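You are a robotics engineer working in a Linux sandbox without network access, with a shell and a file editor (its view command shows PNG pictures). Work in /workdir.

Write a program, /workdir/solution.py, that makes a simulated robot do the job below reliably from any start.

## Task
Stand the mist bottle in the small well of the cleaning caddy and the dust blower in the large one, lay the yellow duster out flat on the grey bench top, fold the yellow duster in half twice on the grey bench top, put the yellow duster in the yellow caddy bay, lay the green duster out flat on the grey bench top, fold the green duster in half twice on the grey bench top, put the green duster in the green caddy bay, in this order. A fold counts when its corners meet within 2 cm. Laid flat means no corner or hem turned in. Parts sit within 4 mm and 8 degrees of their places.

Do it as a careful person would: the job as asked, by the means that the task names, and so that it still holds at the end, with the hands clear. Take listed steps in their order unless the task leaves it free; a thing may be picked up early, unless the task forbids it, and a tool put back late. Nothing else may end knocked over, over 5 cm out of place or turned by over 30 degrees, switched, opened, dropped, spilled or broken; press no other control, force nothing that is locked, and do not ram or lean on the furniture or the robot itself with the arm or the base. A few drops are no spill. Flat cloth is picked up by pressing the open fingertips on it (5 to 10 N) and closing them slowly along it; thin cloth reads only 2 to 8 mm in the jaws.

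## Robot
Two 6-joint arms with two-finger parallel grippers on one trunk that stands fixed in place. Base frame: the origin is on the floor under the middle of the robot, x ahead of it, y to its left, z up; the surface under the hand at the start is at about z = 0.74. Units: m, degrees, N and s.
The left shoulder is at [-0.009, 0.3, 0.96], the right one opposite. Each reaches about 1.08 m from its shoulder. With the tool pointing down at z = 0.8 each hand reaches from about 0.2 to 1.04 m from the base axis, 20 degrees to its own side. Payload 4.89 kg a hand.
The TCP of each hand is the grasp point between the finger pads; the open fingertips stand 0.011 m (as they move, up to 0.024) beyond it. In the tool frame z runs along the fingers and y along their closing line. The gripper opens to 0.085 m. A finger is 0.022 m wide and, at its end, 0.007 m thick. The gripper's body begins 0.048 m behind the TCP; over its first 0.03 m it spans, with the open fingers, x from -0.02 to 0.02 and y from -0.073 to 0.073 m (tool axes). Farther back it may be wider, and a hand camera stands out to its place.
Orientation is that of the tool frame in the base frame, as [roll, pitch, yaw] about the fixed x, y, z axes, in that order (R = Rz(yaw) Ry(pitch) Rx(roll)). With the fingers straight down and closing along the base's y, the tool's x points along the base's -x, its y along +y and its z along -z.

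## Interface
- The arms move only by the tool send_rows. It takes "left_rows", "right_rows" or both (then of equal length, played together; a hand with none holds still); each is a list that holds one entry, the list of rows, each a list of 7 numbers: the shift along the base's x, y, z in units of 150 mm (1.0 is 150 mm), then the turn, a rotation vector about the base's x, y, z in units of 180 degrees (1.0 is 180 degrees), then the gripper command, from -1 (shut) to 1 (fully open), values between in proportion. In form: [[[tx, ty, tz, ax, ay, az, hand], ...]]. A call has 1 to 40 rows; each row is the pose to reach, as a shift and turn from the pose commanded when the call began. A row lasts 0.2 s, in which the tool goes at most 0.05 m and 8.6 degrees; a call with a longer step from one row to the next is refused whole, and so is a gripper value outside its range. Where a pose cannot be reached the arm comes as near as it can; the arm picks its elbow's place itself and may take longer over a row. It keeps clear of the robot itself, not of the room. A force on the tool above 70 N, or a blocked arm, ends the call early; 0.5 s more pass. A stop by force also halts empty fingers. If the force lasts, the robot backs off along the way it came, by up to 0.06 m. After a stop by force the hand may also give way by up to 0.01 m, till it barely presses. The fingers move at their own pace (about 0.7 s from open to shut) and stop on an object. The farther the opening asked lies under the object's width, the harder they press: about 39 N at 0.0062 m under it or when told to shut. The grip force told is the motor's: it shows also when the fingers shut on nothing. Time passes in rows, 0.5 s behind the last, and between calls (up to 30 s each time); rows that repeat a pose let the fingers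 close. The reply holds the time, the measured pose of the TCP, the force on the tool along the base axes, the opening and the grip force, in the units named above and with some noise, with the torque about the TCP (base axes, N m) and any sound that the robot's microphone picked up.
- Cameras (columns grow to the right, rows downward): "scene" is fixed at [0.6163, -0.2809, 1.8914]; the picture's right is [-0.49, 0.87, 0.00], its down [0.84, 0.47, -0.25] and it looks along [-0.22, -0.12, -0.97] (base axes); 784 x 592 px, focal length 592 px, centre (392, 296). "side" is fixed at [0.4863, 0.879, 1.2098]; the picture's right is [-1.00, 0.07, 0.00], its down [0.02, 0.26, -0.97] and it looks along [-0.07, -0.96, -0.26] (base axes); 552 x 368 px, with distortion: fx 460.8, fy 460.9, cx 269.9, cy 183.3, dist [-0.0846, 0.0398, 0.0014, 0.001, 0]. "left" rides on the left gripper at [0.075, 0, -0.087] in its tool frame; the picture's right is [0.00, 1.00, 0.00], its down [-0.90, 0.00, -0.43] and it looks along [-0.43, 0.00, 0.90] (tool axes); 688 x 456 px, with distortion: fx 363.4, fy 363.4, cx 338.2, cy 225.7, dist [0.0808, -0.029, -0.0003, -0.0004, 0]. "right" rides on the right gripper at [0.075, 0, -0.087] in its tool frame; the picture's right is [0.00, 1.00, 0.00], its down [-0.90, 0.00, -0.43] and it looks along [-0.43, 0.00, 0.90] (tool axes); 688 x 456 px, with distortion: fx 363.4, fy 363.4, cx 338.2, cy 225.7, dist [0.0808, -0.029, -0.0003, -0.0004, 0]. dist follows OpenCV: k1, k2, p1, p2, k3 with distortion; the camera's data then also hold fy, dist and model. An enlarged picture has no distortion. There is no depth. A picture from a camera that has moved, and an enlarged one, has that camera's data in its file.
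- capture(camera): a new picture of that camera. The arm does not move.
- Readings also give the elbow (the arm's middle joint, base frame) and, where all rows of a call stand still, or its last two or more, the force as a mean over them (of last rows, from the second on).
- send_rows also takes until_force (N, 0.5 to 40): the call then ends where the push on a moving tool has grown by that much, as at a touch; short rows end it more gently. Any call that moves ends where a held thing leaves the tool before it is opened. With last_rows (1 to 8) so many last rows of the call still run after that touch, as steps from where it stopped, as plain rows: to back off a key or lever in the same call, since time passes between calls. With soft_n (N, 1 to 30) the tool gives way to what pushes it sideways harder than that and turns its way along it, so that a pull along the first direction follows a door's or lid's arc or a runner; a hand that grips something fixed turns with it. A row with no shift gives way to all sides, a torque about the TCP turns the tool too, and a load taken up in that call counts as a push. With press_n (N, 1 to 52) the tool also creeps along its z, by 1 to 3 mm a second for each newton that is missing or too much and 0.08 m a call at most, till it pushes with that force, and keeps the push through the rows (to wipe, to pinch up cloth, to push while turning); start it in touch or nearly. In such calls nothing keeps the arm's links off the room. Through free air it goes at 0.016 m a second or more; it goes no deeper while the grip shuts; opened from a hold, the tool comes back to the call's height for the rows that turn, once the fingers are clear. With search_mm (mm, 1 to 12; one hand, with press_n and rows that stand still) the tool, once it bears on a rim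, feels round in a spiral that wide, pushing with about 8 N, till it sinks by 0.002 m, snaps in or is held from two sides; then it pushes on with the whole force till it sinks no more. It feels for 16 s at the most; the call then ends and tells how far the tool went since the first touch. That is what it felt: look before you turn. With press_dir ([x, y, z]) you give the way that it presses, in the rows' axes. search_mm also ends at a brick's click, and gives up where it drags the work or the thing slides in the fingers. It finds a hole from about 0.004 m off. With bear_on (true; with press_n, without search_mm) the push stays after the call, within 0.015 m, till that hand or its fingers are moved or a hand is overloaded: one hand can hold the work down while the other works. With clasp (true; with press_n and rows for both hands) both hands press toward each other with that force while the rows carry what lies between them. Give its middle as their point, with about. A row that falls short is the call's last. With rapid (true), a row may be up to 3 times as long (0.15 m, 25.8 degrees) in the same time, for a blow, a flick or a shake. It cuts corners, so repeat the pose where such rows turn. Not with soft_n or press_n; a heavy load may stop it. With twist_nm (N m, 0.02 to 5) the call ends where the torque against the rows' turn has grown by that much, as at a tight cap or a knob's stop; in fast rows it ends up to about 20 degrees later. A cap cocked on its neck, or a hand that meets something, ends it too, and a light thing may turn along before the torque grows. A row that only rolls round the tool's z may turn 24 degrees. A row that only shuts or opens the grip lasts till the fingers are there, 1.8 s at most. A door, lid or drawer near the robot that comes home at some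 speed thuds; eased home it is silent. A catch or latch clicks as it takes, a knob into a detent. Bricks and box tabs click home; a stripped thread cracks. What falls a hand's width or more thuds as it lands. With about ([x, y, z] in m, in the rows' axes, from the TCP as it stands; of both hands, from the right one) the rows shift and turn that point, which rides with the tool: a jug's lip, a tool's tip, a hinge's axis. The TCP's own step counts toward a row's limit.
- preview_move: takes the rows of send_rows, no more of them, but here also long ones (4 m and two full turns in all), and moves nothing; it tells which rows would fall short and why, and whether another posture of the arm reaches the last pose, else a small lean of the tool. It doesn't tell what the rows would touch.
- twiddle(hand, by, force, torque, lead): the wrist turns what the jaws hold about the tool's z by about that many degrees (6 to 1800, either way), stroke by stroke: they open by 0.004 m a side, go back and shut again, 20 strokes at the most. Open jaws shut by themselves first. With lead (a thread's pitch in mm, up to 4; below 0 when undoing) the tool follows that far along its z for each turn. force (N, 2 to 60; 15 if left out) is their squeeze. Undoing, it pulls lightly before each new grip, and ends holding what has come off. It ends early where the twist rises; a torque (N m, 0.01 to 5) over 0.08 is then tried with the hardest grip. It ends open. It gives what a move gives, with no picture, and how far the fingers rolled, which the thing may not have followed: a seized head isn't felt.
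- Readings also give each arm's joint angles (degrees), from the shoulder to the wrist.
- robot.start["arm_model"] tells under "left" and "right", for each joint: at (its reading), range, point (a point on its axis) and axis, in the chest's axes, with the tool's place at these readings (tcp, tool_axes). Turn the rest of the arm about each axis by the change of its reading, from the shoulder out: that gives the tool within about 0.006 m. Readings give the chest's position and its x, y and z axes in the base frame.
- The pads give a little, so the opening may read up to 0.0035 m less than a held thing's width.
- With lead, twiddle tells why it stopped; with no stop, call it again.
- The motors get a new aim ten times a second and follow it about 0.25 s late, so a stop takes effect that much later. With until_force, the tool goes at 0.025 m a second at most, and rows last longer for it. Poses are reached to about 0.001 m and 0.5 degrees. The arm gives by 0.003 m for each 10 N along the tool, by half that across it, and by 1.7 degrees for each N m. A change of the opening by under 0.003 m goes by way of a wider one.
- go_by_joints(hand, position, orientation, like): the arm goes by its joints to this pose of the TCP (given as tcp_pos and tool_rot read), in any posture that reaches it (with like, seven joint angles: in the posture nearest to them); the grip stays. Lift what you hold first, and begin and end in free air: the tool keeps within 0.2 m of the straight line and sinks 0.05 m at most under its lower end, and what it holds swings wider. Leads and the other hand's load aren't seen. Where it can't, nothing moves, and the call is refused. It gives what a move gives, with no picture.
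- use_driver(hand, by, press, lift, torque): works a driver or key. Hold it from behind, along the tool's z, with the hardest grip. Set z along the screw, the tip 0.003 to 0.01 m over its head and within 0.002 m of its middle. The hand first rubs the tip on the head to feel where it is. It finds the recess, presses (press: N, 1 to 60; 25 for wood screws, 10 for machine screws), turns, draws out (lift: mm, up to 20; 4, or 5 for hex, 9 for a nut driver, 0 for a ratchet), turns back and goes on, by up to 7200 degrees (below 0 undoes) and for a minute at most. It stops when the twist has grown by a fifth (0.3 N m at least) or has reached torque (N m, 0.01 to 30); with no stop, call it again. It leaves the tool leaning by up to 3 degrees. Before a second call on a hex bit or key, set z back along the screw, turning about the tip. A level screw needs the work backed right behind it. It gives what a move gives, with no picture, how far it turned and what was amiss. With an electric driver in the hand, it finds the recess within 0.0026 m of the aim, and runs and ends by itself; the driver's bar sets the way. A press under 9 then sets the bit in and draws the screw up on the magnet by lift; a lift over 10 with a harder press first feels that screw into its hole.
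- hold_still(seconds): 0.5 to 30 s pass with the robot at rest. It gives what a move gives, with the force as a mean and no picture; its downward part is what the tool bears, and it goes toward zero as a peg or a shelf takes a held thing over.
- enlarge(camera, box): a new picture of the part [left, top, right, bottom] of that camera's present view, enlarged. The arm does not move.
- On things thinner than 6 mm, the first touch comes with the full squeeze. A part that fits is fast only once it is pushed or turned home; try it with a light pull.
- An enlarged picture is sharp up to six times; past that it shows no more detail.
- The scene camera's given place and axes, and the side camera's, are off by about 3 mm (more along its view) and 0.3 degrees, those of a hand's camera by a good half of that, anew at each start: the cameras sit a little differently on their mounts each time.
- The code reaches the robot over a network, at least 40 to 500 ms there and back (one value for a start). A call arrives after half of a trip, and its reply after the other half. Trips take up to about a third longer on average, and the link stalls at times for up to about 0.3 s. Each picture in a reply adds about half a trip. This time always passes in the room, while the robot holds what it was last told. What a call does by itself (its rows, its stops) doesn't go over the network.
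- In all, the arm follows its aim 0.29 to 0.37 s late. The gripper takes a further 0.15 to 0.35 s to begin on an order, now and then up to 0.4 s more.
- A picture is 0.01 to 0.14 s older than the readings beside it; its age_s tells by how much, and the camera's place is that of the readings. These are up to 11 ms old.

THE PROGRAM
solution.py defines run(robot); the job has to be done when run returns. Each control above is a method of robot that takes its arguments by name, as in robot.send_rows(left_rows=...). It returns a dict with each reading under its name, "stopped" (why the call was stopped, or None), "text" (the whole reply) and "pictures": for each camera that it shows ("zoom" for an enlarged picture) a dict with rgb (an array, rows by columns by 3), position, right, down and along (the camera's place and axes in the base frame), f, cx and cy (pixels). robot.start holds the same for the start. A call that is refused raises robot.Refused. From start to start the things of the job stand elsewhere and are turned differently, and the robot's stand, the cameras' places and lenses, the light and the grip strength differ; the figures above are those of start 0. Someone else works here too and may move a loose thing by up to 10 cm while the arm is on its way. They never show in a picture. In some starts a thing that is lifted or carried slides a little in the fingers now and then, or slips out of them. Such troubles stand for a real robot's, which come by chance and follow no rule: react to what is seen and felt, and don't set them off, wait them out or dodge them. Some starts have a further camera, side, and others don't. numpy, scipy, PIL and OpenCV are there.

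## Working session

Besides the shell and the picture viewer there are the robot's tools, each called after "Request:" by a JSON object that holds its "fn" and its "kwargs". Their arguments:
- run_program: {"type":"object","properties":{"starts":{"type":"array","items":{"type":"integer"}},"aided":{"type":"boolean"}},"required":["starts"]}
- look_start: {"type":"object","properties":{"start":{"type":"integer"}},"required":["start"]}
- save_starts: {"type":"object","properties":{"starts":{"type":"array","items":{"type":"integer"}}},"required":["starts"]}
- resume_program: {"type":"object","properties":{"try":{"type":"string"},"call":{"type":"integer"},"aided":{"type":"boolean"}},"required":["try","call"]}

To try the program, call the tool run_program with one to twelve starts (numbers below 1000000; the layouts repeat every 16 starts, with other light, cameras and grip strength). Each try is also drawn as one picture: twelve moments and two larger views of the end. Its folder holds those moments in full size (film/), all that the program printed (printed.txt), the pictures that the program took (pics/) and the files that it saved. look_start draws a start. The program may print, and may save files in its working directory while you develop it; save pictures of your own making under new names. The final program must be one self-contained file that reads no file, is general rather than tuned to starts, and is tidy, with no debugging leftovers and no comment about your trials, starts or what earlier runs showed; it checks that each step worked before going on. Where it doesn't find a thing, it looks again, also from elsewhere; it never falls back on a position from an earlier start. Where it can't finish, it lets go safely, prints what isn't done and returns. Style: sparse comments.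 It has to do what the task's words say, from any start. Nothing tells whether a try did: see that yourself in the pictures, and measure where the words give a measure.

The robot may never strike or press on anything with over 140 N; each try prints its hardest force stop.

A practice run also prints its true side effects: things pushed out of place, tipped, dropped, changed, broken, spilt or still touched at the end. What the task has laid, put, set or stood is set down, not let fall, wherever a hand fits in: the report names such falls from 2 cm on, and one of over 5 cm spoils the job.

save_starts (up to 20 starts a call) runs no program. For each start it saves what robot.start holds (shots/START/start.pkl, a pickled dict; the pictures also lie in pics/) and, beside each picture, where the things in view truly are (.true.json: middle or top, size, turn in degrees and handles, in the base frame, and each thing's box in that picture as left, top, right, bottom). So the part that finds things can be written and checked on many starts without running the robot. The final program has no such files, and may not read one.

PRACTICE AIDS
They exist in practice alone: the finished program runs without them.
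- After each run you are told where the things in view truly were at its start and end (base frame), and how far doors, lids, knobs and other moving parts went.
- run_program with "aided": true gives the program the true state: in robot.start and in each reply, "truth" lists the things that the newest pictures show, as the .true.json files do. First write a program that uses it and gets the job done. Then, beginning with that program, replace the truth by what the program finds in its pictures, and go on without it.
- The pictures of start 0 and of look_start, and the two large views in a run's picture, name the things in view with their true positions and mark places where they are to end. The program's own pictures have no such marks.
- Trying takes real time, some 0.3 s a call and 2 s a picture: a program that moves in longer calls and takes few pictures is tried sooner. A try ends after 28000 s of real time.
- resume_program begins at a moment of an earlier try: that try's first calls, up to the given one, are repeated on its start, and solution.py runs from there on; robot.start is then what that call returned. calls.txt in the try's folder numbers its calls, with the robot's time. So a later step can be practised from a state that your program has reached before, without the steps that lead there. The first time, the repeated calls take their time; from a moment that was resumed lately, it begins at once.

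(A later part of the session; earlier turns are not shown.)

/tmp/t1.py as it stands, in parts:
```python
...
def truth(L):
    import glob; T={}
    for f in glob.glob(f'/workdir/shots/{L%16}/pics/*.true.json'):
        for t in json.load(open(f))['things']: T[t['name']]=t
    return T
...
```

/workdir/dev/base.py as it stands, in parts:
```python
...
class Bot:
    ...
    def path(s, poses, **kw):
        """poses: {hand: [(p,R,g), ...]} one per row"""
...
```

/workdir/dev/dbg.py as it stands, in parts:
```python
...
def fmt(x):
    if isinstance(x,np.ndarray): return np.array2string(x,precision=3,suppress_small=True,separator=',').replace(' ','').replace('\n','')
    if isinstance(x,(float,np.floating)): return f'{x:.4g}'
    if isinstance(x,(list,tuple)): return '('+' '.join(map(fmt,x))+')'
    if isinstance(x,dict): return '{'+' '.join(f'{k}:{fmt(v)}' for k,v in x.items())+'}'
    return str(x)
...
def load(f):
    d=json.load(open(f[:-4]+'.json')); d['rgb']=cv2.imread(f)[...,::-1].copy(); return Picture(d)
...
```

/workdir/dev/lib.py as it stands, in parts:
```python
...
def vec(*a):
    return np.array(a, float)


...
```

```bash
cd /workdir; cat dev/dbg.py; echo ------; cat dev/fake.py; echo ------; cat dev/story.py; echo -----; cat solution.py; echo ----; cat /tmp/t1.py; echo ----; cat /tmp/t5.py; cat dev/pick.py dev/montage.py
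```

```text
import sys,os,re,time,json,pickle
sys.path.insert(0,'/workdir/dev')
from lib import *
import lib
_f=None; T0=time.time(); CALLS=[0]; NOW=[0.0]
def start_no():
    m=re.search(r'start(\d+)',os.getcwd()); return int(m.group(1)) if m else 0
def fmt(x):
    if isinstance(x,np.ndarray): return np.array2string(x,precision=3,suppress_small=True,separator=',').replace(' ','').replace('\n','')
    if isinstance(x,(float,np.floating)): return f'{x:.4g}'
    if isinstance(x,(list,tuple)): return '('+' '.join(map(fmt,x))+')'
    if isinstance(x,dict): return '{'+' '.join(f'{k}:{fmt(v)}' for k,v in x.items())+'}'
    return str(x)
def log(*a):
    global _f
    if _f is None: _f=open('log.txt','a')
    print(f'[{NOW[0]:.0f}|{time.time()-T0:.0f}|c{CALLS[0]}]',*map(fmt,a),file=_f,flush=True)
KNOWN=('time_s','left_','right_','chest','left joints allow','right joints allow')
TRUTH=[None]
def note(self,r):
    CALLS[0]+=1
    if 'truth' in r: TRUTH[0]=r['truth']
    if 'left_tcp_pos' in r:
        self.now=r; NOW[0]=r['time_s']
        for l in r['text'].split('\n'):
            if not l.startswith(KNOWN) and 'as much as was asked' not in l and l.strip(): log('   note:',l[:200])
    return r
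lib.Arms.note=note
def thing(name,truth=None):
    return next((t for t in (truth or TRUTH[0] or []) if t['name']==name),None)
def state(a,h):
    r=a.now; return f"{h} {r[h+'_tcp_pos']} {r[h+'_tool_rot']} F{r.get(h+'_mean force',r[h+'_force'])} w={r[h+'_grip_width']} ff={r[h+'_finger_force']}"
def save(name,rgb): cv2.imwrite(name,rgb[...,::-1])
def load(f):
    d=json.load(open(f[:-4]+'.json')); d['rgb']=cv2.imread(f)[...,::-1].copy(); return Picture(d)
def draw(r,marks=(),top=0.03,ticks=True):
    col=cv2.applyColorMap(np.clip(r.height/top*255,0,255).astype(np.uint8),cv2.COLORMAP_TURBO)[...,::-1].copy()
    col[~r.sure]=col[~r.sure]//2; col[~r.mask]=0
    im=r.rgb.copy(); g=r.grid
    if ticks:
        for x in np.arange(0,1.2,0.05):
            for y in np.arange(-1,1,0.05):
                u=g.cell(vec(x,y)).astype(int); cv2.circle(im,tuple(map(int,u)),1,(255,0,0),-1)
                if abs(x)<1e-6: cv2.putText(im,f'{y:.2f}',(int(u[0])-14,12),0,0.35,(255,0,0))
                if abs(y)<1e-6: cv2.putText(im,f'{x:.2f}',(2,int(u[1])+4),0,0.35,(255,0,0))
    for m in marks:
        if m[0]=='o': cv2.circle(im,tuple(map(int,g.cell(m[1]))),5,m[2],1)
        if m[0]=='l': cv2.line(im,tuple(map(int,g.cell(m[1]))),tuple(map(int,g.cell(m[2]))),m[3],2)
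        if m[0]=='t': cv2.putText(im,m[2],tuple(map(int,g.cell(m[1]))),0,0.7,(0,0,255),2)
        if m[0]=='T': cv2.putText(im,m[2],tuple(map(int,g.cell(m[1]))),0,0.9,(0,0,255),2)
    return np.hstack([im,col])

def guarded(f):
    def run(robot):
        try: f(robot)
        except Exception:
            import traceback
            log('CRASH',traceback.format_exc())
            if os.environ.get('FAKE'): raise
            print('crash, see log')
    return run

def peeker(robot,a):
    n=[0]
    def peek(points=None):
        cam='side' if 'side' in robot.start['pictures'] else 'scene'
        pic=Picture(robot.start['pictures'][cam]); c=at(a.pos('right')+vec(0,0.04,0),0.84) if points is None else points
        uv=pic.project(c); H,W=pic.rgb.shape[:2]; w=0.22*pic.f[0]/norm(c-pic.pos); h=w*H/W
        m=np.clip(uv,[w,h],[W-w,H-h]); box=[int(x) for x in (m[0]-w,m[1]-h,m[0]+w,m[1]+h)]
        n[0]+=1; save(f'P{n[0]:02d}.png',a.note(robot.enlarge(camera=cam,box=box))['pictures']['zoom']['rgb'])
    return peek
------
"""Kinematic stand-in for smoke tests: python3 dev/fake.py layout"""
import sys,os,pickle,json,glob,runpy,copy
sys.path.insert(0,'/workdir/dev'); os.environ['FAKE']='1'
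from lib import *
L=int(sys.argv[1]); d=f'/tmp/fake/000_start{L}'; os.system(f'rm -rf {d}; mkdir -p {d}'); os.chdir(d)
class Refused(Exception): pass
class Fake:
    Refused=Refused
    def __init__(s):
        s.start=pickle.load(open(f'/workdir/shots/{L%16}/start.pkl','rb')); T={}
        for f in glob.glob(f'/workdir/shots/{L%16}/pics/*.true.json'):
            for t in json.load(open(f))['things']: T[t['name']]=t
        s.start['truth']=list(T.values()); s.cx=T['grey bench top']['top'][0]; s.mid=min(0,T['grey bench top']['top'][1]+0.23)
        s.p={h:np.array(s.start[h+'_tcp_pos']) for h in SIDE}; s.R={h:Rot.from_euler('xyz',s.start[h+'_tool_rot'],degrees=True).as_matrix() for h in SIDE}
        s.start['pictures']={k:v for k,v in s.start['pictures'].items()}
        s.w={h:0.085 for h in SIDE}; s.t=0; s.k=0; s.rng=np.random.default_rng(L)
        s.tex=blur(s.rng.normal(size=(1500,1500)).astype(np.float32),1.2)*0.15+1; s.tex=np.maximum(s.tex,0.5)
    def reply(s,**kw):
        r={'stopped':None,'text':'','time_s':s.t,'pictures':{}}
        for h in SIDE:
            r.update({h+'_tcp_pos':s.p[h].round(4).tolist(),h+'_tool_rot':Rot.from_matrix(s.R[h]).as_euler('xyz',degrees=True).round(1).tolist(),h+'_force':[0,0,0],h+'_moment':[0,0,0],h+'_grip_width':max(s.w[h],0.0034),h+'_finger_force':40*(s.w[h]<0.003)})
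        return {**r,**kw}
    def send_rows(s,left_rows=None,right_rows=None,**kw):
        json.dumps([left_rows,right_rows,kw]); n=set()
        for h,rows in (('left',left_rows),('right',right_rows)):
            if not rows: continue
            rows=np.array(rows[0]); n.add(len(rows)); assert 1<=len(rows)<=40 and np.abs(rows[:,6]).max()<=1
            full=np.vstack([np.zeros(7),rows]); k=3 if kw.get('rapid') else 1
            assert np.linalg.norm(np.diff(full[:,:3],axis=0),axis=1).max()*0.15<=0.0501*k,'step'
            rs=Rot.from_rotvec(full[:,3:6]*np.pi); assert np.degrees((rs[1:]*rs[:-1].inv()).magnitude()).max()<=8.61*k,'turn'
            if kw.get('until_force'): rows=rows[:max(1,len(rows)//6)]
            for r in rows:
                p=s.p[h]+r[:3]*0.15; R=Rot.from_rotvec(r[3:6]*np.pi).as_matrix()@s.R[h]; sp,ro=stretch(h,p,R)
                if sp>0.82 or abs(ro)>175: print('  far',h,p.round(3),round(sp,3),round(ro)); break
            r=rows[-1]; s.p[h]=s.p[h]+r[:3]*0.15; s.R[h]=Rot.from_rotvec(r[3:6]*np.pi).as_matrix()@s.R[h]; s.w[h]=(r[6]+1)*0.0425
        assert len(n)==1; s.t+=0.7+0.2*n.pop()
        g=gap(*[body(h,s.p[h],s.R[h],s.w[h]) for h in SIDE])
        if g<0: print('  arms close',g,s.p)
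        if kw.get('press_n'): s.k+=1
        return s.reply()
    def hold_still(s,seconds): s.t+=seconds; return s.reply()
    def pic(s,c,box=None):
        if c not in SIDE: return s.start['pictures'][c]
        R=s.R[c]; d=dict(position=s.p[c]+R@vec(.075,0,-.087),right=R@vec(0,1,0),down=R@unit(vec(-.9,0,-.43)),along=R@unit(vec(-.43,0,.9)),f=363.4,cx=338.2,cy=225.7,rgb=None)
        if box:
            k=688/(box[2]-box[0]); d.update(f=363.4*k,cx=(338.2-box[0])*k,cy=(225.7-box[1])*k)
        uv=np.stack(np.meshgrid(np.arange(688.),np.arange(456.)),-1); P=Picture(d).onto(uv,0.743)
        rng=np.random.default_rng(L*100+s.k); q=np.array([[-1,-1],[1,-1],[1,1],[-1,1]])*0.145
        q=q*(1-rng.random((4,1))*rng.choice([0.03,0.15,0.3,0.7]))+vec(s.cx+0.21,-0.02)
        log=open('log.txt').read() if os.path.exists('log.txt') else ''; log=log[log.rfind('STEP'):]; green=log.startswith('STEP green')
        if log.count('tilt ')==1: q=np.array([[-1,-.52],[1,-.52],[1,.52],[-1,.52]])@turn(UP,-19)[:2,:2]*0.145+vec(s.cx+0.2,s.mid)
        if log.count('tilt ')>=2: q=np.array([[-1,-1],[1,-1],[1,1],[-1,1]])*0.075+vec(s.cx+0.145,s.mid)
        if 'trail' not in log: q=np.array([way(x)[:2] for x in range(0,360,30)])*0.08+next(t['centre'][:2] for t in s.start['truth'] if t['name']==('green' if green else 'yellow')+' duster')
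        if 'STOW' in log: q=np.array([[-1,-1],[1,-1],[1,1],[-1,1]])*0.07+eval(log[log.index('STOW')+5:].split()[0])[:2]
        cell=lambda p:(np.asarray(p)[...,:2]+vec(0,1))*750
        m=np.zeros((1500,1500),np.uint8); cv2.fillPoly(m,[cell(q).astype(np.int32)],1)
        u=cell(P).astype(np.float32); T=cv2.remap(s.tex*m,u[...,0],u[...,1],1)[...,None]
        d['rgb']=np.clip(np.where(T>0.4,T*(vec(60,150,80) if green else vec(190,160,40)),150),0,255).astype(np.uint8); return d
    def capture(s,camera): return s.reply(pictures={camera:s.pic(camera)})
    def enlarge(s,camera,box): json.dumps(box); return s.reply(pictures={'zoom':s.pic(camera,box)})
f=Fake(); runpy.run_path('/workdir/solution.py')['run'](f); print('ok',L,round(f.t))
------
import sys,glob,re
run=sys.argv[1]
for d in sorted(glob.glob(f'/workdir/runs/{run}_start*'),key=lambda d:int(re.findall(r'\d+',d)[-1])):
    if len(sys.argv)>2 and d.split('start')[-1] not in sys.argv[2].split(','): continue
    out=[]
    for l in open(d+'/log.txt'):
        w=l.split()
        if len(w)<2 or l[0]!='[': continue
        last=w[0]
        if w[1]=='look': out.append(f"[{w[2][1:]}:{float(w[5]):.2f}]")
        elif w[1]=='taut': out.append(f"{float(w[2])*100:.0f}{'+' if w[8]=='True' else '-'}")
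        elif w[1]=='kind' and w[2]!='A': out[-1]+=w[2]
        elif w[1]=='drawn': out.append('d')
        elif w[1] in('brush','bare','FLIP','STOW'): out.append(w[1])
        elif w[1]=='CURE': out.append(f'cure{w[2]}{float(w[4]):.0f}')
        elif w[1]=='TRY': out.append(f'v{w[2]}:{float(w[4])*1000:.1f}')
        elif w[1]=='CATCH': out.append(f'C{float(w[2])*1000:.1f}')
        elif w[1]=='MISHAP': out.append('M('+' '.join(w[2:7])[:22]+')')
        elif w[1] in('tilt','TRIAL','AGAIN','TIGHT','CRASH','cannot','trail','FOLD','STEP'): out.append(w[1]+(w[2] if w[1] in('tilt','STEP','FOLD') else ''))
    print(d.split('start')[-1],last,' '.join(out).replace('trail','T'))
-----
import sys; sys.path.insert(0,'/workdir/dev')
from sight import *
@guarded
def run(robot):
    a=Arms(robot); P=[]
    a.move({h:[(at(a.pos(h),1.2),)] for h in SIDE})
    for ys in ((0.33,-0.3),(0.03,-0.58)):
        a.move({h:[(vec(.33,y,1.2),down(),1.0)] for h,y in zip(SIDE,ys)},hold=2); log(state(a,'left'),state(a,'right'))
        P+=[a.see(h).data for h in SIDE]
    pickle.dump(P,open('O.pkl','wb'))
----
import sys; sys.path.insert(0,'/workdir/dev')
from sight import *
def L(s,n): 
    d,t=pickle.load(open(f'/workdir/runs/016_start{s}/{n}.pkl','rb')); return Picture(d).balanced()
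def truth(L):
    import glob; T={}
    for f in glob.glob(f'/workdir/shots/{L%16}/pics/*.true.json'):
        for t in json.load(open(f))['things']: T[t['name']]=t
    return T
def overlay(shape,pose):
    out=[]
    for s in shape.last:
        s.marks(shape,pose); im=cv2.resize(s.view.rgb,None,fx=2,fy=2); c=cv2.resize(s.canvas,None,fx=2,fy=2,interpolation=0)
        e=(c!=np.roll(c,1,0))|(c!=np.roll(c,1,1)); im[e]=(255,0,255); out.append(im)
    return out
if __name__=='__main__':
  rows=[]
  for s in (3,4,5,10,12,15):
    T=truth(s); S=[L(s,'S_left'),L(s,'S_right')]
    t=time.time(); q,c=find_caddy(S); print(s,'caddy',fmt(q),fmt((c.p-T['cleaning caddy']['centre'])[:2]*1000),fmt(heading(c.R[:,0])),round(time.time()-t,1))
    q,c=find_caddy([L(s,'C')]); print('   C',fmt(q),fmt((c.p-T['cleaning caddy']['centre'])[:2]*1000),fmt(heading(c.R[:,0])))
    row=[]
    for part,n in ((BOTTLE,'bo'),(BLOWER,'bl')):
        t=time.time(); f=part.search(S); H=part.rings[-1][0]
        err=lambda p:fmt(((p.p+p.R[:,2]*H/2)-T[part.name]['centre'])*1000)+' tilt '+fmt(np.degrees(np.arccos(p.R[2,2])))
        print('  ',n,[(round(q,2),err(p)) for q,p in f],round(time.time()-t,1))
        t=time.time(); q,p=part.refit([L(s,n+'0'),L(s,n+'1')],f[0][1]); print('     close',fmt(q),err(p),round(time.time()-t,1)); row+=overlay(part,p)
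    rows.append(np.hstack(row))
  save('/tmp/m.png',np.vstack(rows[:2]+rows[4:]))
----
import sys; sys.path.insert(0,'/tmp')
from t1 import *
import sight
sight.log=lambda *a:print('   ',*map(fmt,a),end='')
for s in map(int,sys.argv[1:]):
    S=[Picture(d).balanced() for d in pickle.load(open(f'/workdir/dev/data/O{s}.pkl','rb'))]; T=truth(s); cx,cy,_=T['grey bench top']['top']; t=time.time()
    r=lambda x:np.round(x).astype(int).tolist()
    q,c=find_caddy(S); print(s,'caddy',round(q,2),r((c.p-T['cleaning caddy']['centre'])[:2]*1000),round(heading(c.R[:,0]),1),end=' ')
    q,p=find_tub(S); tub=T.get('cloth tub',{'centre':[0.656,-0.754,0],'yaw':-101}); print('tub',round(q,2),r((p.p-tub['centre'])[:2]*1000),round(wrap(heading(p.R[:,0])-tub['yaw']-90,180),1),end=' ')
    q,p=find_basket(S); print('basket',round(q,2),r((p.p[:2]-(cx-0.138,cy+0.559))*1000),round(heading(p.R[:,0]),1),end='')
    w=find_walls(S); print(fmt((w[0]-cx,w[1]-cy)),round(time.time()-t,1))
    for part in (BOTTLE,BLOWER):
        t=time.time(); f=part.search(S); H=part.rings[-1][0]
        print('     ',[(round(q,2),r(((p.p+p.R[:,2]*H/2)-T[part.name]['centre'])*1000),r(np.degrees(np.arccos(p.R[2,2])))) for q,p in f[:1]+[x for x in f if norm(x[1].p-f[0][1].p)>0.02][:1]],round(time.time()-t,1),end='')
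    print()
import sys,cv2,numpy as np
# pick.py run cols width start:L ...   (picture over height map, cropped to the cloth)
run,cols,w=sys.argv[1],int(sys.argv[2]),int(sys.argv[3]); ims=[]; both='rgb' not in sys.argv
for x in sys.argv[4:]:
    if ':' not in x: continue
    s,ls=x.split(':')
    for l in ls.split(','):
        im=cv2.imread(f'/workdir/runs/{run}_start{s}/L{int(l):02d}.png'); W=im.shape[1]//2
        ys,xs=np.nonzero(im[:,W:].max(2)); m=(int((xs.min()+xs.max())/2),int((ys.min()+ys.max())/2)); n=int(max(np.ptp(xs),np.ptp(ys)))+40
        a,b=[cv2.resize(cv2.getRectSubPix(np.ascontiguousarray(x),(n,n),m),(w,w),interpolation=cv2.INTER_AREA) for x in (im[:,:W],im[:,W:])]
        cv2.putText(a,f'{s}:{l}',(4,w-5),0,0.5,(255,255,255),1); ims.append(np.vstack([a,b]) if both else a)
ims+=[ims[0]*0]*(-len(ims)%cols)
cv2.imwrite('/tmp/m.png',np.vstack([np.hstack(ims[i:i+cols]) for i in range(0,len(ims),cols)]))
import sys, cv2, numpy as np
def montage(files, out, cols=3, scale=1.0, labels=None):
    ims=[]
    for i,f in enumerate(files):
        im=cv2.imread(f) if isinstance(f,str) else f.copy()
        im=cv2.resize(im,None,fx=scale,fy=scale,interpolation=cv2.INTER_AREA if scale<1 else cv2.INTER_CUBIC)
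        lab=labels[i] if labels else (f[-26:] if isinstance(f,str) else str(i))
        cv2.putText(im,lab,(4,14),0,0.5,(255,0,255),1)
        ims.append(im)
    h=max(i.shape[0] for i in ims); w=max(i.shape[1] for i in ims)
    rows=(len(ims)+cols-1)//cols
    M=np.zeros((rows*h,cols*w,3),np.uint8)
    for i,im in enumerate(ims):
        r,c=divmod(i,cols); M[r*h:r*h+im.shape[0],c*w:c*w+im.shape[1]]=im
    cv2.imwrite(out,M)
if __name__=='__main__':
    montage(sys.argv[4:],sys.argv[1],int(sys.argv[2]),float(sys.argv[3]))
```

View /workdir/start0/pics/000_scene.png

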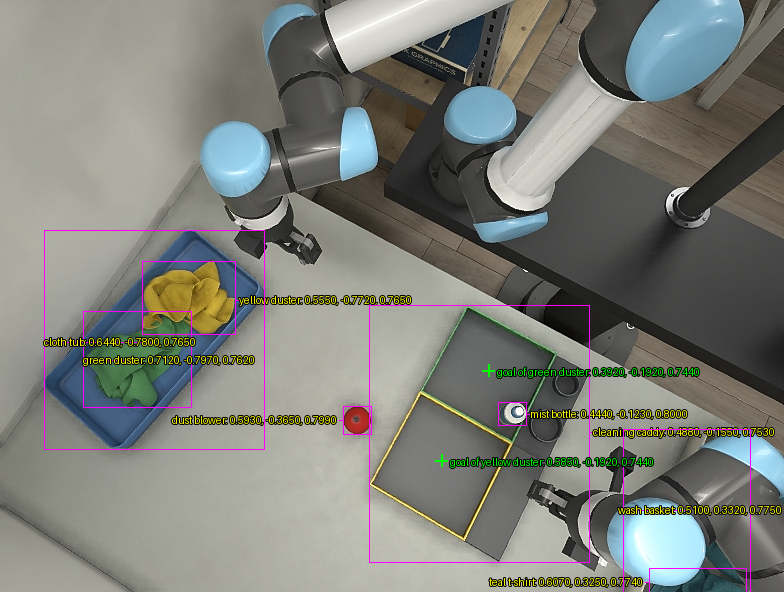

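```bash
cd /workdir; python3 - <<'E'
import sys; sys.path.insert(0,'/tmp')
from t1 import *
for L in range(16):
    T=truth(L); cx,cy,_=T['grey bench top']['top']
    st=pickle.load(open(f'/workdir/shots/{L}/start.pkl','rb'))
    print(L,fmt(vec(cx,cy)),'side' in st['pictures'],*[ (n[:4],fmt(np.array(T[n]['centre']))) for n in ('mist bottle','dust blower') if n in T], 'tub', T.get('cloth tub') and (fmt(np.array(T['cloth tub']['centre'][:2])),round(T['cloth tub']['yaw'])), 'L',st['left_tcp_pos'],'R',st['right_tcp_pos'])
print(truth(3).keys())
print(truth(3)['mist bottle']); print(truth(3)['cleaning caddy'])
E
cp dev/lib.py dev/lib_022.py; cp dev/sight.py dev/sight_022.py
```

```text
0 [0.648,-0.227] True ('mist', '[0.444,-0.123,0.8]') ('dust', '[0.593,-0.365,0.799]') tub ('[0.644,-0.78]', -99) L [0.56, -0.022, 1.0163] R [0.4234, -0.5857, 1.0244]
1 [0.598,-0.177] True ('mist', '[0.609,0.066,0.796]') ('dust', '[0.565,-0.307,0.799]') tub ('[0.446,-0.666]', -80) L [0.4671, -0.0826, 1.0351] R [0.403, -0.4375, 1.0629]
2 [0.598,-0.177] True ('mist', '[0.577,-0.19,0.8]') ('dust', '[0.449,0.076,0.799]') tub ('[0.58,-0.46]', 77) L [0.5584, -0.0472, 1.0643] R [0.3978, -0.5395, 1.0529]
3 [0.648,-0.277] True ('mist', '[0.415,0.122,0.758]') ('dust', '[0.696,-0.403,0.799]') tub ('[0.599,-0.74]', -80) L [0.556, -0.0713, 1.0366] R [0.3376, -0.5079, 1.0101]
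4 [0.648,-0.227] True ('mist', '[0.456,-0.312,0.796]') ('dust', '[0.534,-0.043,0.811]') tub ('[0.622,-0.724]', -103) L [0.5606, -0.0067, 1.0576] R [0.4725, -0.5062, 1.0157]
5 [0.648,-0.227] True ('mist', '[0.558,-0.309,0.796]') ('dust', '[0.719,-0.031,0.799]') tub ('[0.626,-0.785]', -100) L [0.4351, 0.4397, 1.0923] R [0.4318, -0.4673, 1.0018]
6 [0.598,-0.077] True ('mist', '[0.475,-0.026,0.8]') ('dust', '[0.513,0.097,0.811]') tub ('[0.547,-0.618]', -94) L [0.5543, -0.0815, 1.0055] R [0.4327, -0.6658, 1.0533]
7 [0.648,-0.227] True ('mist', '[0.449,-0.263,0.8]') ('dust', '[0.639,-0.169,0.803]') tub ('[0.514,-0.698]', -107) L [0.4729, -0.0337, 1.1082] R [0.4635, -0.489, 1.0505]
8 [0.598,-0.177] True ('mist', '[0.517,-0.134,0.8]') ('dust', '[0.668,-0.021,0.799]') tub ('[0.487,-0.536]', -101) L [0.4743, -0.0067, 1.0995] R [0.4405, -0.4622, 1.0401]
9 [0.648,-0.227] True ('mist', '[0.433,-0.238,0.8]') ('dust', '[0.545,-0.214,0.803]') tub ('[0.558,-0.586]', 81) L [0.471, -0.0562, 1.1082] R [0.469, -0.5241, 1.0955]
10 [0.598,-0.077] True ('mist', '[0.432,-0.196,0.796]') ('dust', '[0.66,0.138,0.799]') tub ('[0.454,-0.537]', -98) L [0.5596, -0.0316, 1.0454] R [0.434, -0.6155, 1.007]
11 [0.598,-0.177] True ('mist', '[0.6,0.062,0.796]') ('dust', '[0.528,0.019,0.811]') tub ('[0.431,-0.658]', -95) L [0.5599, -0.026, 1.0231] R [0.483, -0.5686, 1.0315]
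12 [0.598,-0.077] True ('mist', '[0.425,0.108,0.766]') ('dust', '[0.509,0.191,0.799]') tub ('[0.508,-0.383]', 99) L [0.5592, -0.0386, 1.0423] R [0.4281, -0.595, 1.0167]
13 [0.648,-0.277] True ('mist', '[0.449,-0.049,0.796]') ('dust', '[0.649,-0.386,0.799]') tub ('[0.563,-0.604]', 101) L [0.5582, -0.0511, 1.0405] R [0.4552, -0.6181, 1.073]
14 [0.648,-0.227] True ('mist', '[0.604,-0.214,0.8]') ('dust', '[0.656,-0.367,0.799]') tub ('[0.484,-0.685]', -84) L [0.4723, -0.0416, 1.1087] R [0.3913, -0.549, 1.0839]
15 [0.648,-0.227] True ('mist', '[0.458,-0.159,0.8]') ('dust', '[0.64,0.056,0.76]') tub None L [0.6106, -0.0164, 0.9991] R [0.3884, -0.5735, 1.1002]
dict_keys(['mist bottle', 'dust blower', 'yellow duster', 'grey bench top', 'yellow caddy bay', 'green duster', 'green caddy bay', 'cleaning caddy', 'cloth tub', 'teal t-shirt'])
{'name': 'mist bottle', 'centre': [0.415, 0.122, 0.758], 'size': [0.037, 0.037, 0.113], 'yaw': -88.0, 'tilt': 90, 'foot_top_z': [0.732, 0.784], 'box': [539, -12, 600, 37]}
{'name': 'cleaning caddy', 'centre': [0.488, -0.205, 0.753], 'size': [0.27, 0.39, 0.026], 'yaw': -90.0, 'tilt': 0, 'foot_top_z': [0.74, 0.766], 'box': [7, -13, 341, 251]}
```

```bash
cd /workdir; for r in 017 018 019 020; do echo == $r; python3 dev/story.py $r | cut -c1-330; done
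```

```text
== 017
48 [650|1973|c293] STEPyellow [01:0.20] T [02:0.28] 12- [03:0.69] 12+ [04:0.66] 20- [05:0.99] d [06:1.01] tilt28 [07:0.50] FOLDV13 tilt20 [08:0.31] [09:0.30] STEPgreen [10:0.23] T [11:0.21] 23+ [12:0.38] 22- [13:0.77] 17- [14:0.80] 21+ [15:0.86] d d [16:0.85] d d [17:0.86] d [18:0.87] d [19:0.86] 23- [20:0.89] d d [21:0.94] tilt
50 [511|1635|c248] STEPyellow [01:0.19] T [02:0.25] M(the cloth is not in) [03:0.23] 14+ [04:0.27] T [05:0.32] 25- [06:0.39] 21+ [07:0.82] d d [08:0.91] d [09:0.96] tilt28 [10:0.48] FOLDPP tilt20 TIGHT [11:0.28] [12:0.29] STEPgreen [13:0.24] T [14:0.19] 10- [15:0.36] 21+ [16:0.77] 20- [17:0.92] d d [18:0.96] tilt28 [19:0.50] FOL
51 [537|1713|c235] STEPyellow [01:0.20] M(the cloth is not in) [02:0.21] T [03:0.29] 10+ [04:0.29] T [05:0.51] 25+ [06:0.63] 19- [07:0.93] d d [08:0.98] tilt28 [09:0.50] FOLDPP tilt20 [10:0.27] [11:0.30] STEPgreen [12:0.23] T [13:0.27] 20+ [14:0.61] 21- [15:0.97] d d [16:0.95] d [17:1.00] tilt40 [18:0.49] FOLDV13 tilt20 [19:0.30
52 [731|2105|c309] STEPyellow [01:0.20] T [02:0.28] 21+ [03:0.30] T [04:0.40] 17- [05:0.40] T [06:0.40] 16- [07:0.63] 18- [08:0.66] 19- [09:0.70] 17+ [10:0.91] d d [11:0.93] d [12:0.98] tilt28 [13:0.50] FOLDV13 tilt20 [14:0.25] [15:0.29] STEPgreen [16:0.23] T [17:0.20] 10- [18:0.20] T [19:0.50] 23+ [20:0.80] 21- [21:0.89] d d [2
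60 [1047|2844|c413] STEPyellow [01:0.20] T [02:0.18] 22+ [03:0.29] M(the cloth is not in) [04:0.26] T [05:0.30] 20+ [06:0.35] T [07:0.32] 30- [08:0.30] T [09:0.33] 28- [10:0.37] T [11:0.36] 13+ [12:0.46] 23+ [13:0.46] T [14:0.38] 22- [15:0.33] T [16:0.38] 17- [17:0.37] M(the cloth is not in) [18:0.36] T [19:0.44] 20+ [20:0.42] T
61 [1196|2753|c641] STEPyellow [01:0.19] T [02:0.41] 14- [03:0.55] 20- [04:0.97] d d [05:0.98] tilt28 [06:0.49] FOLDV13 tilt20 [07:0.34] [08:0.33] STEPgreen [09:0.24] T [10:0.27] 12- [11:0.27] T [12:0.32] 13- [13:0.61] 19- [14:0.91] d d [15:0.97] d [16:0.93] d d [17:0.94] d d [18:0.96] 21+ [19:0.94] d [20:0.93] d [21:0.93] d d [
62 [1192|2748|c637] STEPyellow [01:0.20] T [02:0.37] 21+ [03:0.68] M(the cloth is not in) [04:0.64] 19- [05:0.89] d d [06:0.96] d [07:0.99] tilt28 [08:0.50] FOLDPP tilt20 TIGHT [09:0.31] [10:0.25] STEPgreen [11:0.24] T [12:0.25] 27+ [13:0.25] T [14:0.34] 19- [15:0.77] 20- [16:0.96] d d [17:0.98] d [18:0.95] d d [19:0.99] d [20:0
64 [992|2787|c486] STEPyellow [01:0.21] T [02:0.44] 28- [03:0.51] 14+ [04:0.47] T [05:0.49] 28- [06:0.47] T [07:0.24] 22- [08:0.25] T [09:0.27] 16- [10:0.38] 13+ [11:0.43] T [12:0.45] 15+ [13:0.34] T [14:0.43] 26+ [15:0.51] 15- [16:0.68] 19- [17:0.89] d d [18:0.97] d [19:0.96] d d [20:1.00] d [21:0.99] 21- [22:0.97] d [23:0.99] 
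66 [604|1838|c299] STEPyellow [01:0.20] T [02:0.23] 30- [03:0.41] 21+ [04:0.94] d [05:0.96] d [06:0.94] d [07:0.96] d [08:0.98] 22- [09:0.93] d d [10:0.93] d [11:1.00] tilt28 [12:0.49] FOLDPP tilt20 TIGHT [13:0.27] [14:0.26] STEPgreen [15:0.24] T [16:0.19] 11+ [17:0.24] 13- [18:0.63] 20+ [19:0.59] T [20:0.43] 22- [21:0.79] 21+ [
67 [471|1545|c221] STEPyellow [01:0.20] T [02:0.29] 26- [03:0.44] 17+ [04:0.76] 20- [05:0.97] d d [06:0.99] tilt28 [07:0.50] FOLDPP tilt20 [08:0.24] [09:0.28] STEPgreen [10:0.24] T [11:0.15] 15+ [12:0.40] 13- [13:0.56] 21- [14:0.96] d d [15:0.99] tilt28 [16:0.51] FOLDV13 tilt20 [17:0.31]
68 [481|1136|c346] STEPyellow [01:0.21] T [02:0.44] 17+ [03:0.71] 19- [04:0.97] d [05:1.01] d [06:1.03] tilt28 [07:0.49] FOLDV13 tilt20 [08:0.31] [09:0.32] STEPgreen M(the duster is out of) M(the duster is out of) M(the duster is out of) M(the duster is out of) M(the duster is out of) M(the duster is out of) M(the duster is out 
76 [549|1438|c368] STEPyellow [01:0.20] T [02:0.23] 20+ [03:0.38] 22+ [04:0.59] 22- [05:0.85] d [06:0.88] d [07:0.89] d [08:0.97] tilt28 [09:0.49] FOLDV13 tilt20 [10:0.28] [11:0.27] STEPgreen [12:0.25] T TIGHT M(out of reach left [0.4) TIGHT M(out of reach left [0.4) TIGHT M(the duster is out of) M(the duster is out of) M(the du
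== 018
77 [635|2067|c265] STEPyellow [01:0.20] T [02:0.23] 11+ [03:0.24] 33- M(stopped in row 7 (left) [04:0.30] 14+ [05:0.42] 17- [06:0.42] 15- [07:0.44] T [08:0.35] 15- [09:0.38] 14- [10:0.38] T [11:0.45] 18- [12:0.43] 13- [13:0.37] T [14:0.41] 10+ [15:0.33] 10- [16:0.32] T [17:0.40] 17- [18:0.78] 18- [19:0.77] 9-
78 [796|2112|c357] STEPyellow [01:0.20] T [02:0.28] 13- [03:0.29] 21- [04:0.24] T [05:0.39] 13- [06:0.51] 13+ [07:0.73] 19- [08:0.77] 16+ [09:0.84] d d [10:0.88] [11:0.87] 20- [12:0.95] d d [13:0.93] [14:0.92] d [15:0.93] 19- [16:0.95] d [17:0.92] [18:0.91] 19- [19:0.88] d d [20:0.92] [21:0.90] 19- [22:0.92] d [23:0.93] [24:0.86
80 [647|2059|c303] STEPyellow [01:0.20] T [02:0.16] 21+ [03:0.24] 15- [04:0.41] 20- [05:0.43] 20- [06:0.54] 19+ [07:0.83] 21- [08:0.95] d d [09:0.95] d [10:1.01] FOLD0.009 tilt14 [11:0.48] tilt20 [12:0.25] STOW [13:0.30] STEPyellow [14:0.28] T [15:0.30] 19- [16:0.32] 12+ [17:0.33] T [18:0.41] 19+ [19:0.52] 17- [20:0.52] 18- [21:
82 [713|1959|c303] STEPyellow [01:0.20] T [02:0.23] 35- [03:0.44] 19+ [04:0.56] 19+ [05:0.96] d [06:0.98] FOLD0.013 tilt14 [07:0.46] tilt20 [08:0.25] STOW [09:0.24] STEPyellow [10:0.24] T [11:0.38] 28- [12:0.49] 22+ [13:0.92] d d [14:0.96] [15:0.95] d [16:0.95] [17:0.94] d [18:0.96] M(stopped in row 14 (rig) T [19:0.53] 23+ [20:
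83 [572|1778|c251] STEPyellow [01:0.20] T [02:0.59] 20+ [03:0.93] d d [04:1.01] FOLD0.013 tilt14 [05:0.44] tilt20 [06:0.24] STOW [07:0.28] STEPyellow [08:0.29] T [09:0.30] 11- [10:0.29] 16+ [11:0.35] 17- [12:0.49] 19- [13:0.51] 19- [14:0.52] T [15:0.58] 21- [16:0.99] FOLD0.009 tilt14 [17:0.50] tilt20 [18:0.27] STOW [19:0.32]
84 [732|2188|c289] STEPyellow [01:0.21] T [02:0.31] 17- [03:0.50] 22+ [04:0.58] 17- [05:0.88] d M(stopped in row 11 (rig) [06:0.88] d [07:0.97] FOLD0.009 tilt14 [08:0.45] tilt20 [09:0.25] STOW [10:0.29] STEPyellow [11:0.30] T [12:0.21] 11- [13:0.21] 4+ [14:0.17] T [15:0.16] 9- [16:0.29] 19+ [17:0.50] 13- [18:0.59] 18- [19:0.89] 
92 [633|1841|c262] STEPyellow [01:0.20] T [02:0.44] 17+ [03:0.85] 20- [04:0.98] d [05:1.01] FOLD0.009 tilt14 [06:0.51] tilt20 [07:0.28] STOW [08:0.31] STEPyellow [09:0.31] T [10:0.38] 8+ [11:0.36] 27- [12:0.46] 20+ [13:0.93] d [14:0.99] [15:0.96] 18- [16:0.90] d d [17:0.98] d [18:0.99] FOLD0.013 tilt14 [19:0.49] tilt20 [20:0.25]
93 [682|2050|c313] STEPyellow [01:0.20] T [02:0.25] 17+ [03:0.30] 16- [04:0.67] 21- [05:0.97] FOLD0.009 tilt14 [06:0.50] tilt20 [07:0.24] STOW [08:0.30] STEPyellow [09:0.30] T [10:0.32] 6- TIGHT [11:0.26] 6+ [12:0.23] T [13:0.55] 24+ [14:0.55] 17- [15:0.86] d d [16:0.89] M(out of reach left [0.6) [17:0.87] d [18:0.83] 20- [19:0.
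96 [590|2022|c267] STEPyellow [01:0.21] T [02:0.23] 13+ M(stopped in row 6 (righ) T [03:0.39] 20- [04:0.49] 17- [05:0.95] d d [06:1.00] FOLD0.009 tilt14 [07:0.48] tilt20 [08:0.24] STOW [09:0.23] STEPyellow [10:0.22] T [11:0.20] 6+ [12:0.23] 4- [13:0.41] 22- [14:0.43] 22- [15:0.44] T [16:0.40] 18- [17:0.40] 16- [18:0.31] T [19:0.
98 [708|1825|c320] STEPyellow [01:0.20] T [02:0.41] 14+ [03:0.27] 11+ [04:0.41] T [05:0.59] 19+ [06:0.97] d TIGHT [07:0.92] M(out of reach left [0.6) [08:0.91] d d [09:0.94] [10:0.93] d d [11:0.98] 19+ [12:0.96] d d [13:0.96] [14:0.94] 19+ [15:0.96] d [16:0.91] [17:0.90] 19+ [18:0.91] d d [19:0.96] [20:0.94] 19+ [21:0.98] d [22:
99 [628|2010|c276] STEPyellow [01:0.20] T [02:0.23] 15- [03:0.32] 20+ [04:0.37] 13- [05:0.68] 20- [06:0.93] d d [07:0.96] d [08:0.97] FOLD0.013 tilt14 [09:0.48] tilt20 [10:0.24] STOW [11:0.28] STEPyellow [12:0.29] T [13:0.19] 11+ [14:0.46] M(stopped in row 14 (rig) [15:0.20] 13- [16:0.31] T [17:0.34] 21- [18:0.30] 20- [19:0.34] 
108 [662|2063|c311] STEPyellow [01:0.20] T [02:0.36] 22+ [03:0.93] d [04:0.99] FOLD0.009 tilt14 [05:0.50] tilt20 [06:0.26] STOW [07:0.24] STEPyellow [08:0.24] T [09:0.21] 7- [10:0.20] 4- [11:0.19] T [12:0.23] 5+ TIGHT [13:0.25] 16- [14:0.37] 21+ [15:0.48] 21+ [16:0.49] 21+ [17:0.50] T [18:0.45] 19- [19:0.89] d d [20:0.94] [21:0.
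== 019
112 [802|1913|c306] STEPyellow [01:0.20] T [02:0.18] 10+ [03:0.18] 17+ [04:0.21] T [05:0.25] 13+ [06:0.40] 21- [07:0.42] 19- [08:0.71] 19+ [09:0.95] d d [10:0.97] FOLD1 tilt20 [11:0.50] bare [12:0.50] tilt25 C1.8 [13:0.48] bare [14:0.48] tilt25 C3.0 [15:0.25] STOW [16:0.24] STEPyellow [17:0.23] T [18:0.37] 18+ [19:0.39] 19- [20:
114 [1003|2109|c460] STEPyellow [01:0.20] M(the cloth is not in) [02:0.22] T [03:0.19] 14- [04:0.25] 20- [05:0.80] d d [06:0.97] d [07:0.96] FOLD1 tilt20 [08:0.50] bare [09:0.50] tilt25 C2.4 [10:0.47] bare [11:0.48] tilt25 C2.3 [12:0.48] bare [13:0.48] tilt25 C2.5 [14:0.32] STOW [15:0.29] STEPyellow [16:0.29] T [17:0.33] 16+ [18
115 [936|1985|c476] STEPyellow [01:0.20] T [02:0.23] 17- [03:0.31] 30+ [04:0.31] 18- [05:0.63] 17- [06:0.66] 19- [07:0.92] d d [08:0.94] d d [09:0.97] brush [10:0.90] brush [11:0.94] FLIP 20- [12:0.70] 20- [13:0.94] d d [14:0.95] brush [15:0.94] brush [16:0.93] FLIP 20- [17:0.72] 20- [18:0.95] brush [19:0.91] brush [20:0.92] FLI
116 [1028|2075|c482] STEPyellow [01:0.21] T [02:0.17] 32+ [03:0.27] 17- [04:0.29] 17- [05:0.70] 18- [06:0.85] d d [07:0.90] brush [08:0.84] brush [09:0.89] FLIP 21- [10:0.74] 21- [11:0.97] cannot cannot cannot d d [12:0.94] cannot cannot cannot d d [13:0.99] FLIP M(the cloth is not in) [14:0.93] d d [15:0.96] FOLD1 tilt20 [16:0.
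124 [343|768|c152] STEPyellow [01:0.20] T [02:0.23] 6- [03:0.46] 21- [04:0.92] d d [05:0.99] FOLD1 tilt20 [06:0.52] bare [07:0.52] tilt15 C2.3 [08:0.51] bare [09:0.51] tilt15 C2.5 [10:0.50] bare [11:0.50] tilt15 C3.1 [12:0.26] CRASH
125 [804|2000|c384] STEPyellow [01:0.19] T [02:0.24] 15- [03:0.34] 14- [04:0.45] 23- [05:0.93] d d [06:0.96] d [07:0.99] FOLD1 tilt20 [08:0.50] bare [09:0.50] tilt25 C3.6 [10:0.27] STOW [11:0.25] STEPyellow [12:0.26] T [13:0.24] 9- [14:0.24] 7+ [15:0.23] T [16:0.31] 5- TIGHT [17:0.22] 11+ [18:0.18] T [19:0.49] 19+ [20:0.43] 19+ 
126 [840|1909|c375] STEPyellow [01:0.20] T [02:0.36] 23- [03:0.51] 17+ [04:0.78] 21- [05:0.98] brush [06:0.90] brush [07:0.94] FLIP 21- [08:0.73] 19- [09:0.96] brush [10:0.85] cannot d d [11:0.93] brush [12:0.93] d [13:0.96] FOLD1 tilt20 [14:0.54] bare [15:0.54] tilt25 C1.8 [16:0.53] bare [17:0.53] tilt25 C2.9 [18:0.53] bare [19
128 [799|1630|c379] STEPyellow [01:0.20] T [02:0.33] 21- [03:0.93] d [04:0.97] cannot brush [05:0.92] d [06:0.96] cannot cannot cannot d [07:0.97] FLIP 20- [08:0.67] M(the cloth is not in) [09:0.62] 18- [10:0.95] brush [11:0.94] brush [12:0.93] FLIP 19- [13:0.69] 20- [14:0.96] brush [15:0.94] brush [16:0.94] FLIP 20- [17:0.71] 2
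130 [834|1934|c363] STEPyellow [01:0.20] T [02:0.32] 15- [03:0.54] 21+ [04:0.95] d d [05:1.00] FOLD2 tilt20 [06:0.53] bare [07:0.52] tilt25 C4.0 [08:0.27] STOW [09:0.25] STEPyellow [10:0.25] T [11:0.21] 10+ [12:0.19] 6+ [13:0.19] T [14:0.24] 8- [15:0.23] 18+ [16:0.20] T [17:0.32] 13- [18:0.56] 15- [19:0.61] 19+ [20:0.94] d d [21
131 [1116|2100|c465] STEPyellow [01:0.20] T [02:0.31] 27- [03:0.46] 21+ [04:0.93] d d [05:0.98] d [06:0.99] d [07:0.98] 21- [08:0.97] d [09:0.98] d [10:0.97] d [11:0.97] d [12:0.96] d [13:0.94] brush [14:0.92] brush [15:0.94] 19- [16:0.93] d d [17:0.97] d [18:0.98] d [19:0.99] d [20:0.98] d [21:0.98] FOLD2 tilt20 [22:0.50] bare 
140 [517|1228|c230] STEPyellow [01:0.20] T [02:0.20] 25+ [03:0.32] 14+ [04:0.30] 14+ [05:0.73] M(the cloth is not in) [06:0.68] 19- [07:0.53] T [08:0.48] 17- [09:0.85] d d [10:0.89] d [11:1.00] FOLD2 tilt20 [12:0.52] bare [13:0.51] tilt15 C2.8 [14:0.49] bare [15:0.50] tilt15 C2.5 [16:0.47] bare [17:0.47] tilt15 C1.3 [18:0.26] CR
141 [879|2025|c407] STEPyellow [01:0.20] T [02:0.23] 21+ [03:0.51] 14- [04:0.85] d [05:0.93] brush [06:0.89] brush [07:0.91] FLIP M(the cloth is not in) [08:0.86] d d [09:0.94] d [10:0.93] brush [11:0.89] d [12:0.89] d [13:0.89] d [14:0.89] 25- [15:0.99] FOLD2 tilt20 [16:0.49] bare [17:0.49] tilt25 C4.0 [18:0.25] STOW [19:0.26] 
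== 020
144 [551|1235|c243] STEPyellow [01:0.21] T [02:0.24] 16- [03:0.36] 15+ [04:0.64] 17- [05:0.74] 20- [06:0.85] cannot d d [07:0.90] d [08:0.89] d d [09:0.94] d cannot [10:0.90] d cannot [11:0.89] cannot cannot d cannot [12:0.89] 19- [13:0.95] d [14:0.90] d d [15:0.95] d [16:0.90] d d [17:0.93] d [18:0.89] d d [19:0.94] 20-
145 [162|407|c72] STEPyellow [01:0.20] T [02:0.37] 21- [03:0.47] 15+ [04:0.81] d d [05:0.95] d d [06:0.98] FOLD0 CRASH
146 [483|1200|c205] STEPyellow [01:0.20] T [02:0.22] 24+ TIGHT [03:0.65] 16- [04:0.77] 20- [05:0.96] d [06:0.98] FOLD0 tilt20 [07:0.47] v1:4.5 v6:3.0 [08:0.40] v3:4.2 v4:4.0 [09:0.42] v7:2.7 v2:8.5 [10:0.44] v0:10.3 v5:8.1 [11:0.43] [12:0.43] tilt25 C4.5 [13:0.26]
147 [679|1656|c278] STEPyellow [01:0.20] T [02:0.18] M(the cloth is not in) [03:0.20] 6- [04:0.21] T [05:0.37] 23+ [06:0.35] 24- [07:0.29] T [08:0.49] 25+ [09:0.54] 19- [10:0.94] d d [11:0.92] d d [12:0.95] d [13:0.99] FOLD0 tilt20 [14:0.49] v0:3.2 v5:8.5 [15:0.45] v7:2.1 v3:84.8 [16:0.47] v1:4.1 M(4 far) [17:0.46] v6:3.2 M(2 fa
148 [607|1530|c272] STEPyellow [01:0.21] T [02:0.37] 31- [03:0.33] 21+ [04:0.44] 28- [05:0.33] 19+ [06:0.39] T [07:0.35] 26- [08:0.67] 20+ [09:0.89] d d [10:0.97] FOLD0 tilt20 [11:0.47] v3:2.1 v1:3.9 [12:0.45] v7:1.9 v6:6.8 [13:0.45] v4:3.9 v0:1.9 [14:0.44] v5:2.3 v2:5.2 [15:0.47] [16:0.47] tilt25 C5.5 [17:0.25]
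149 [560|1177|c268] STEPyellow [01:0.20] T [02:0.34] 13+ [03:0.54] 20- [04:0.86] d M(stopped in row 19 (lef) [05:0.91] d [06:0.89] d d [07:0.93] d [08:0.89] d d [09:0.93] d [10:0.89] 20+ [11:0.94] d [12:0.95] d [13:0.94] d [14:0.90] d M(stopped in row 19 (lef) [15:0.93] 20+ [16:0.93] d [17:0.93] d [18:0.90] d d [19:0.91] d d [20
150 [479|1248|c197] STEPyellow [01:0.20] T [02:0.15] 16+ TIGHT [03:0.35] 20- [04:0.93] cannot d d [05:0.98] FOLD0 tilt20 [06:0.48] v7:2.9 v4:3.7 [07:0.45] v6:3.2 v3:82.3 [08:0.43] v2:3.0 v5:2.5 [09:0.45] v0:2.4 v1:3.5 [10:0.44] [11:0.44] tilt25 C10.7 [12:0.28]
151 [478|1228|c215] STEPyellow [01:0.21] T [02:0.24] 5- [03:0.33] 24+ [04:0.57] 20- [05:0.92] d d [06:1.00] FOLD0 tilt20 [07:0.50] v7:9.6 v3:2.5 [08:0.48] v0:2.5 v1:6.3 [09:0.47] v5:1.8 v2:3.2 [10:0.49] v4:3.2 v6:2.9 [11:0.47] [12:0.47] tilt25 C2.6 [13:0.29]
152 [445|1265|c206] STEPyellow [01:0.20] T [02:0.23] 29+ [03:0.44] 17- TIGHT [04:0.46] 17- [05:0.47] T [06:0.31] 9+ [07:0.33] 13- [08:0.32] T [09:0.32] 15- [10:0.37] 22+ [11:0.47] 20- [12:0.89] d [13:0.86] d d [14:0.90] d [15:0.86] 18+
156 [729|1820|c291] STEPyellow [01:0.20] T [02:0.24] 27+ [03:0.30] 15- [04:0.80] d d [05:0.86] cannot d d [06:0.89] d d [07:0.89] d [08:0.92] 21+ M(the cloth is not in) T [09:0.36] 12+ [10:0.74] 19- [11:0.95] d d [12:1.00] FOLD0 tilt20 [13:0.51] v1:3.5 v4:4.5 [14:0.45] v5:2.2 v3:65.9 [15:0.45] v6:3.4 v2:3.6 [16:0.44] v7:1.8 v0:2
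157 [481|1215|c190] STEPyellow [01:0.20] T [02:0.41] 18+ [03:0.74] 14- [04:0.73] 21- [05:0.98] FOLD0 tilt20 [06:0.49] v3:87.8 M(4 far) [07:0.47] v1:10.1 v6:8.5 [08:0.48] v0:2.9 v2:3.6 [09:0.47] v5:2.8 v7:2.9 [10:0.47] [11:0.47] tilt25 C3.6 [12:0.28]
158 [564|1397|c232] STEPyellow [01:0.20] T [02:0.17] 10- [03:0.21] 14+ [04:0.24] T [05:0.33] 25- [06:0.49] 20+ [07:0.94] d [08:0.99] FOLD0 tilt20 [09:0.49] v0:2.8 v1:3.7 [10:0.45] v3:2.9 v5:2.2 [11:0.46] v2:3.2 v6:7.0 [12:0.45] v7:3.0 v4:3.7 [13:0.43] [14:0.43] tilt25 C5.4 [15:0.26]
```

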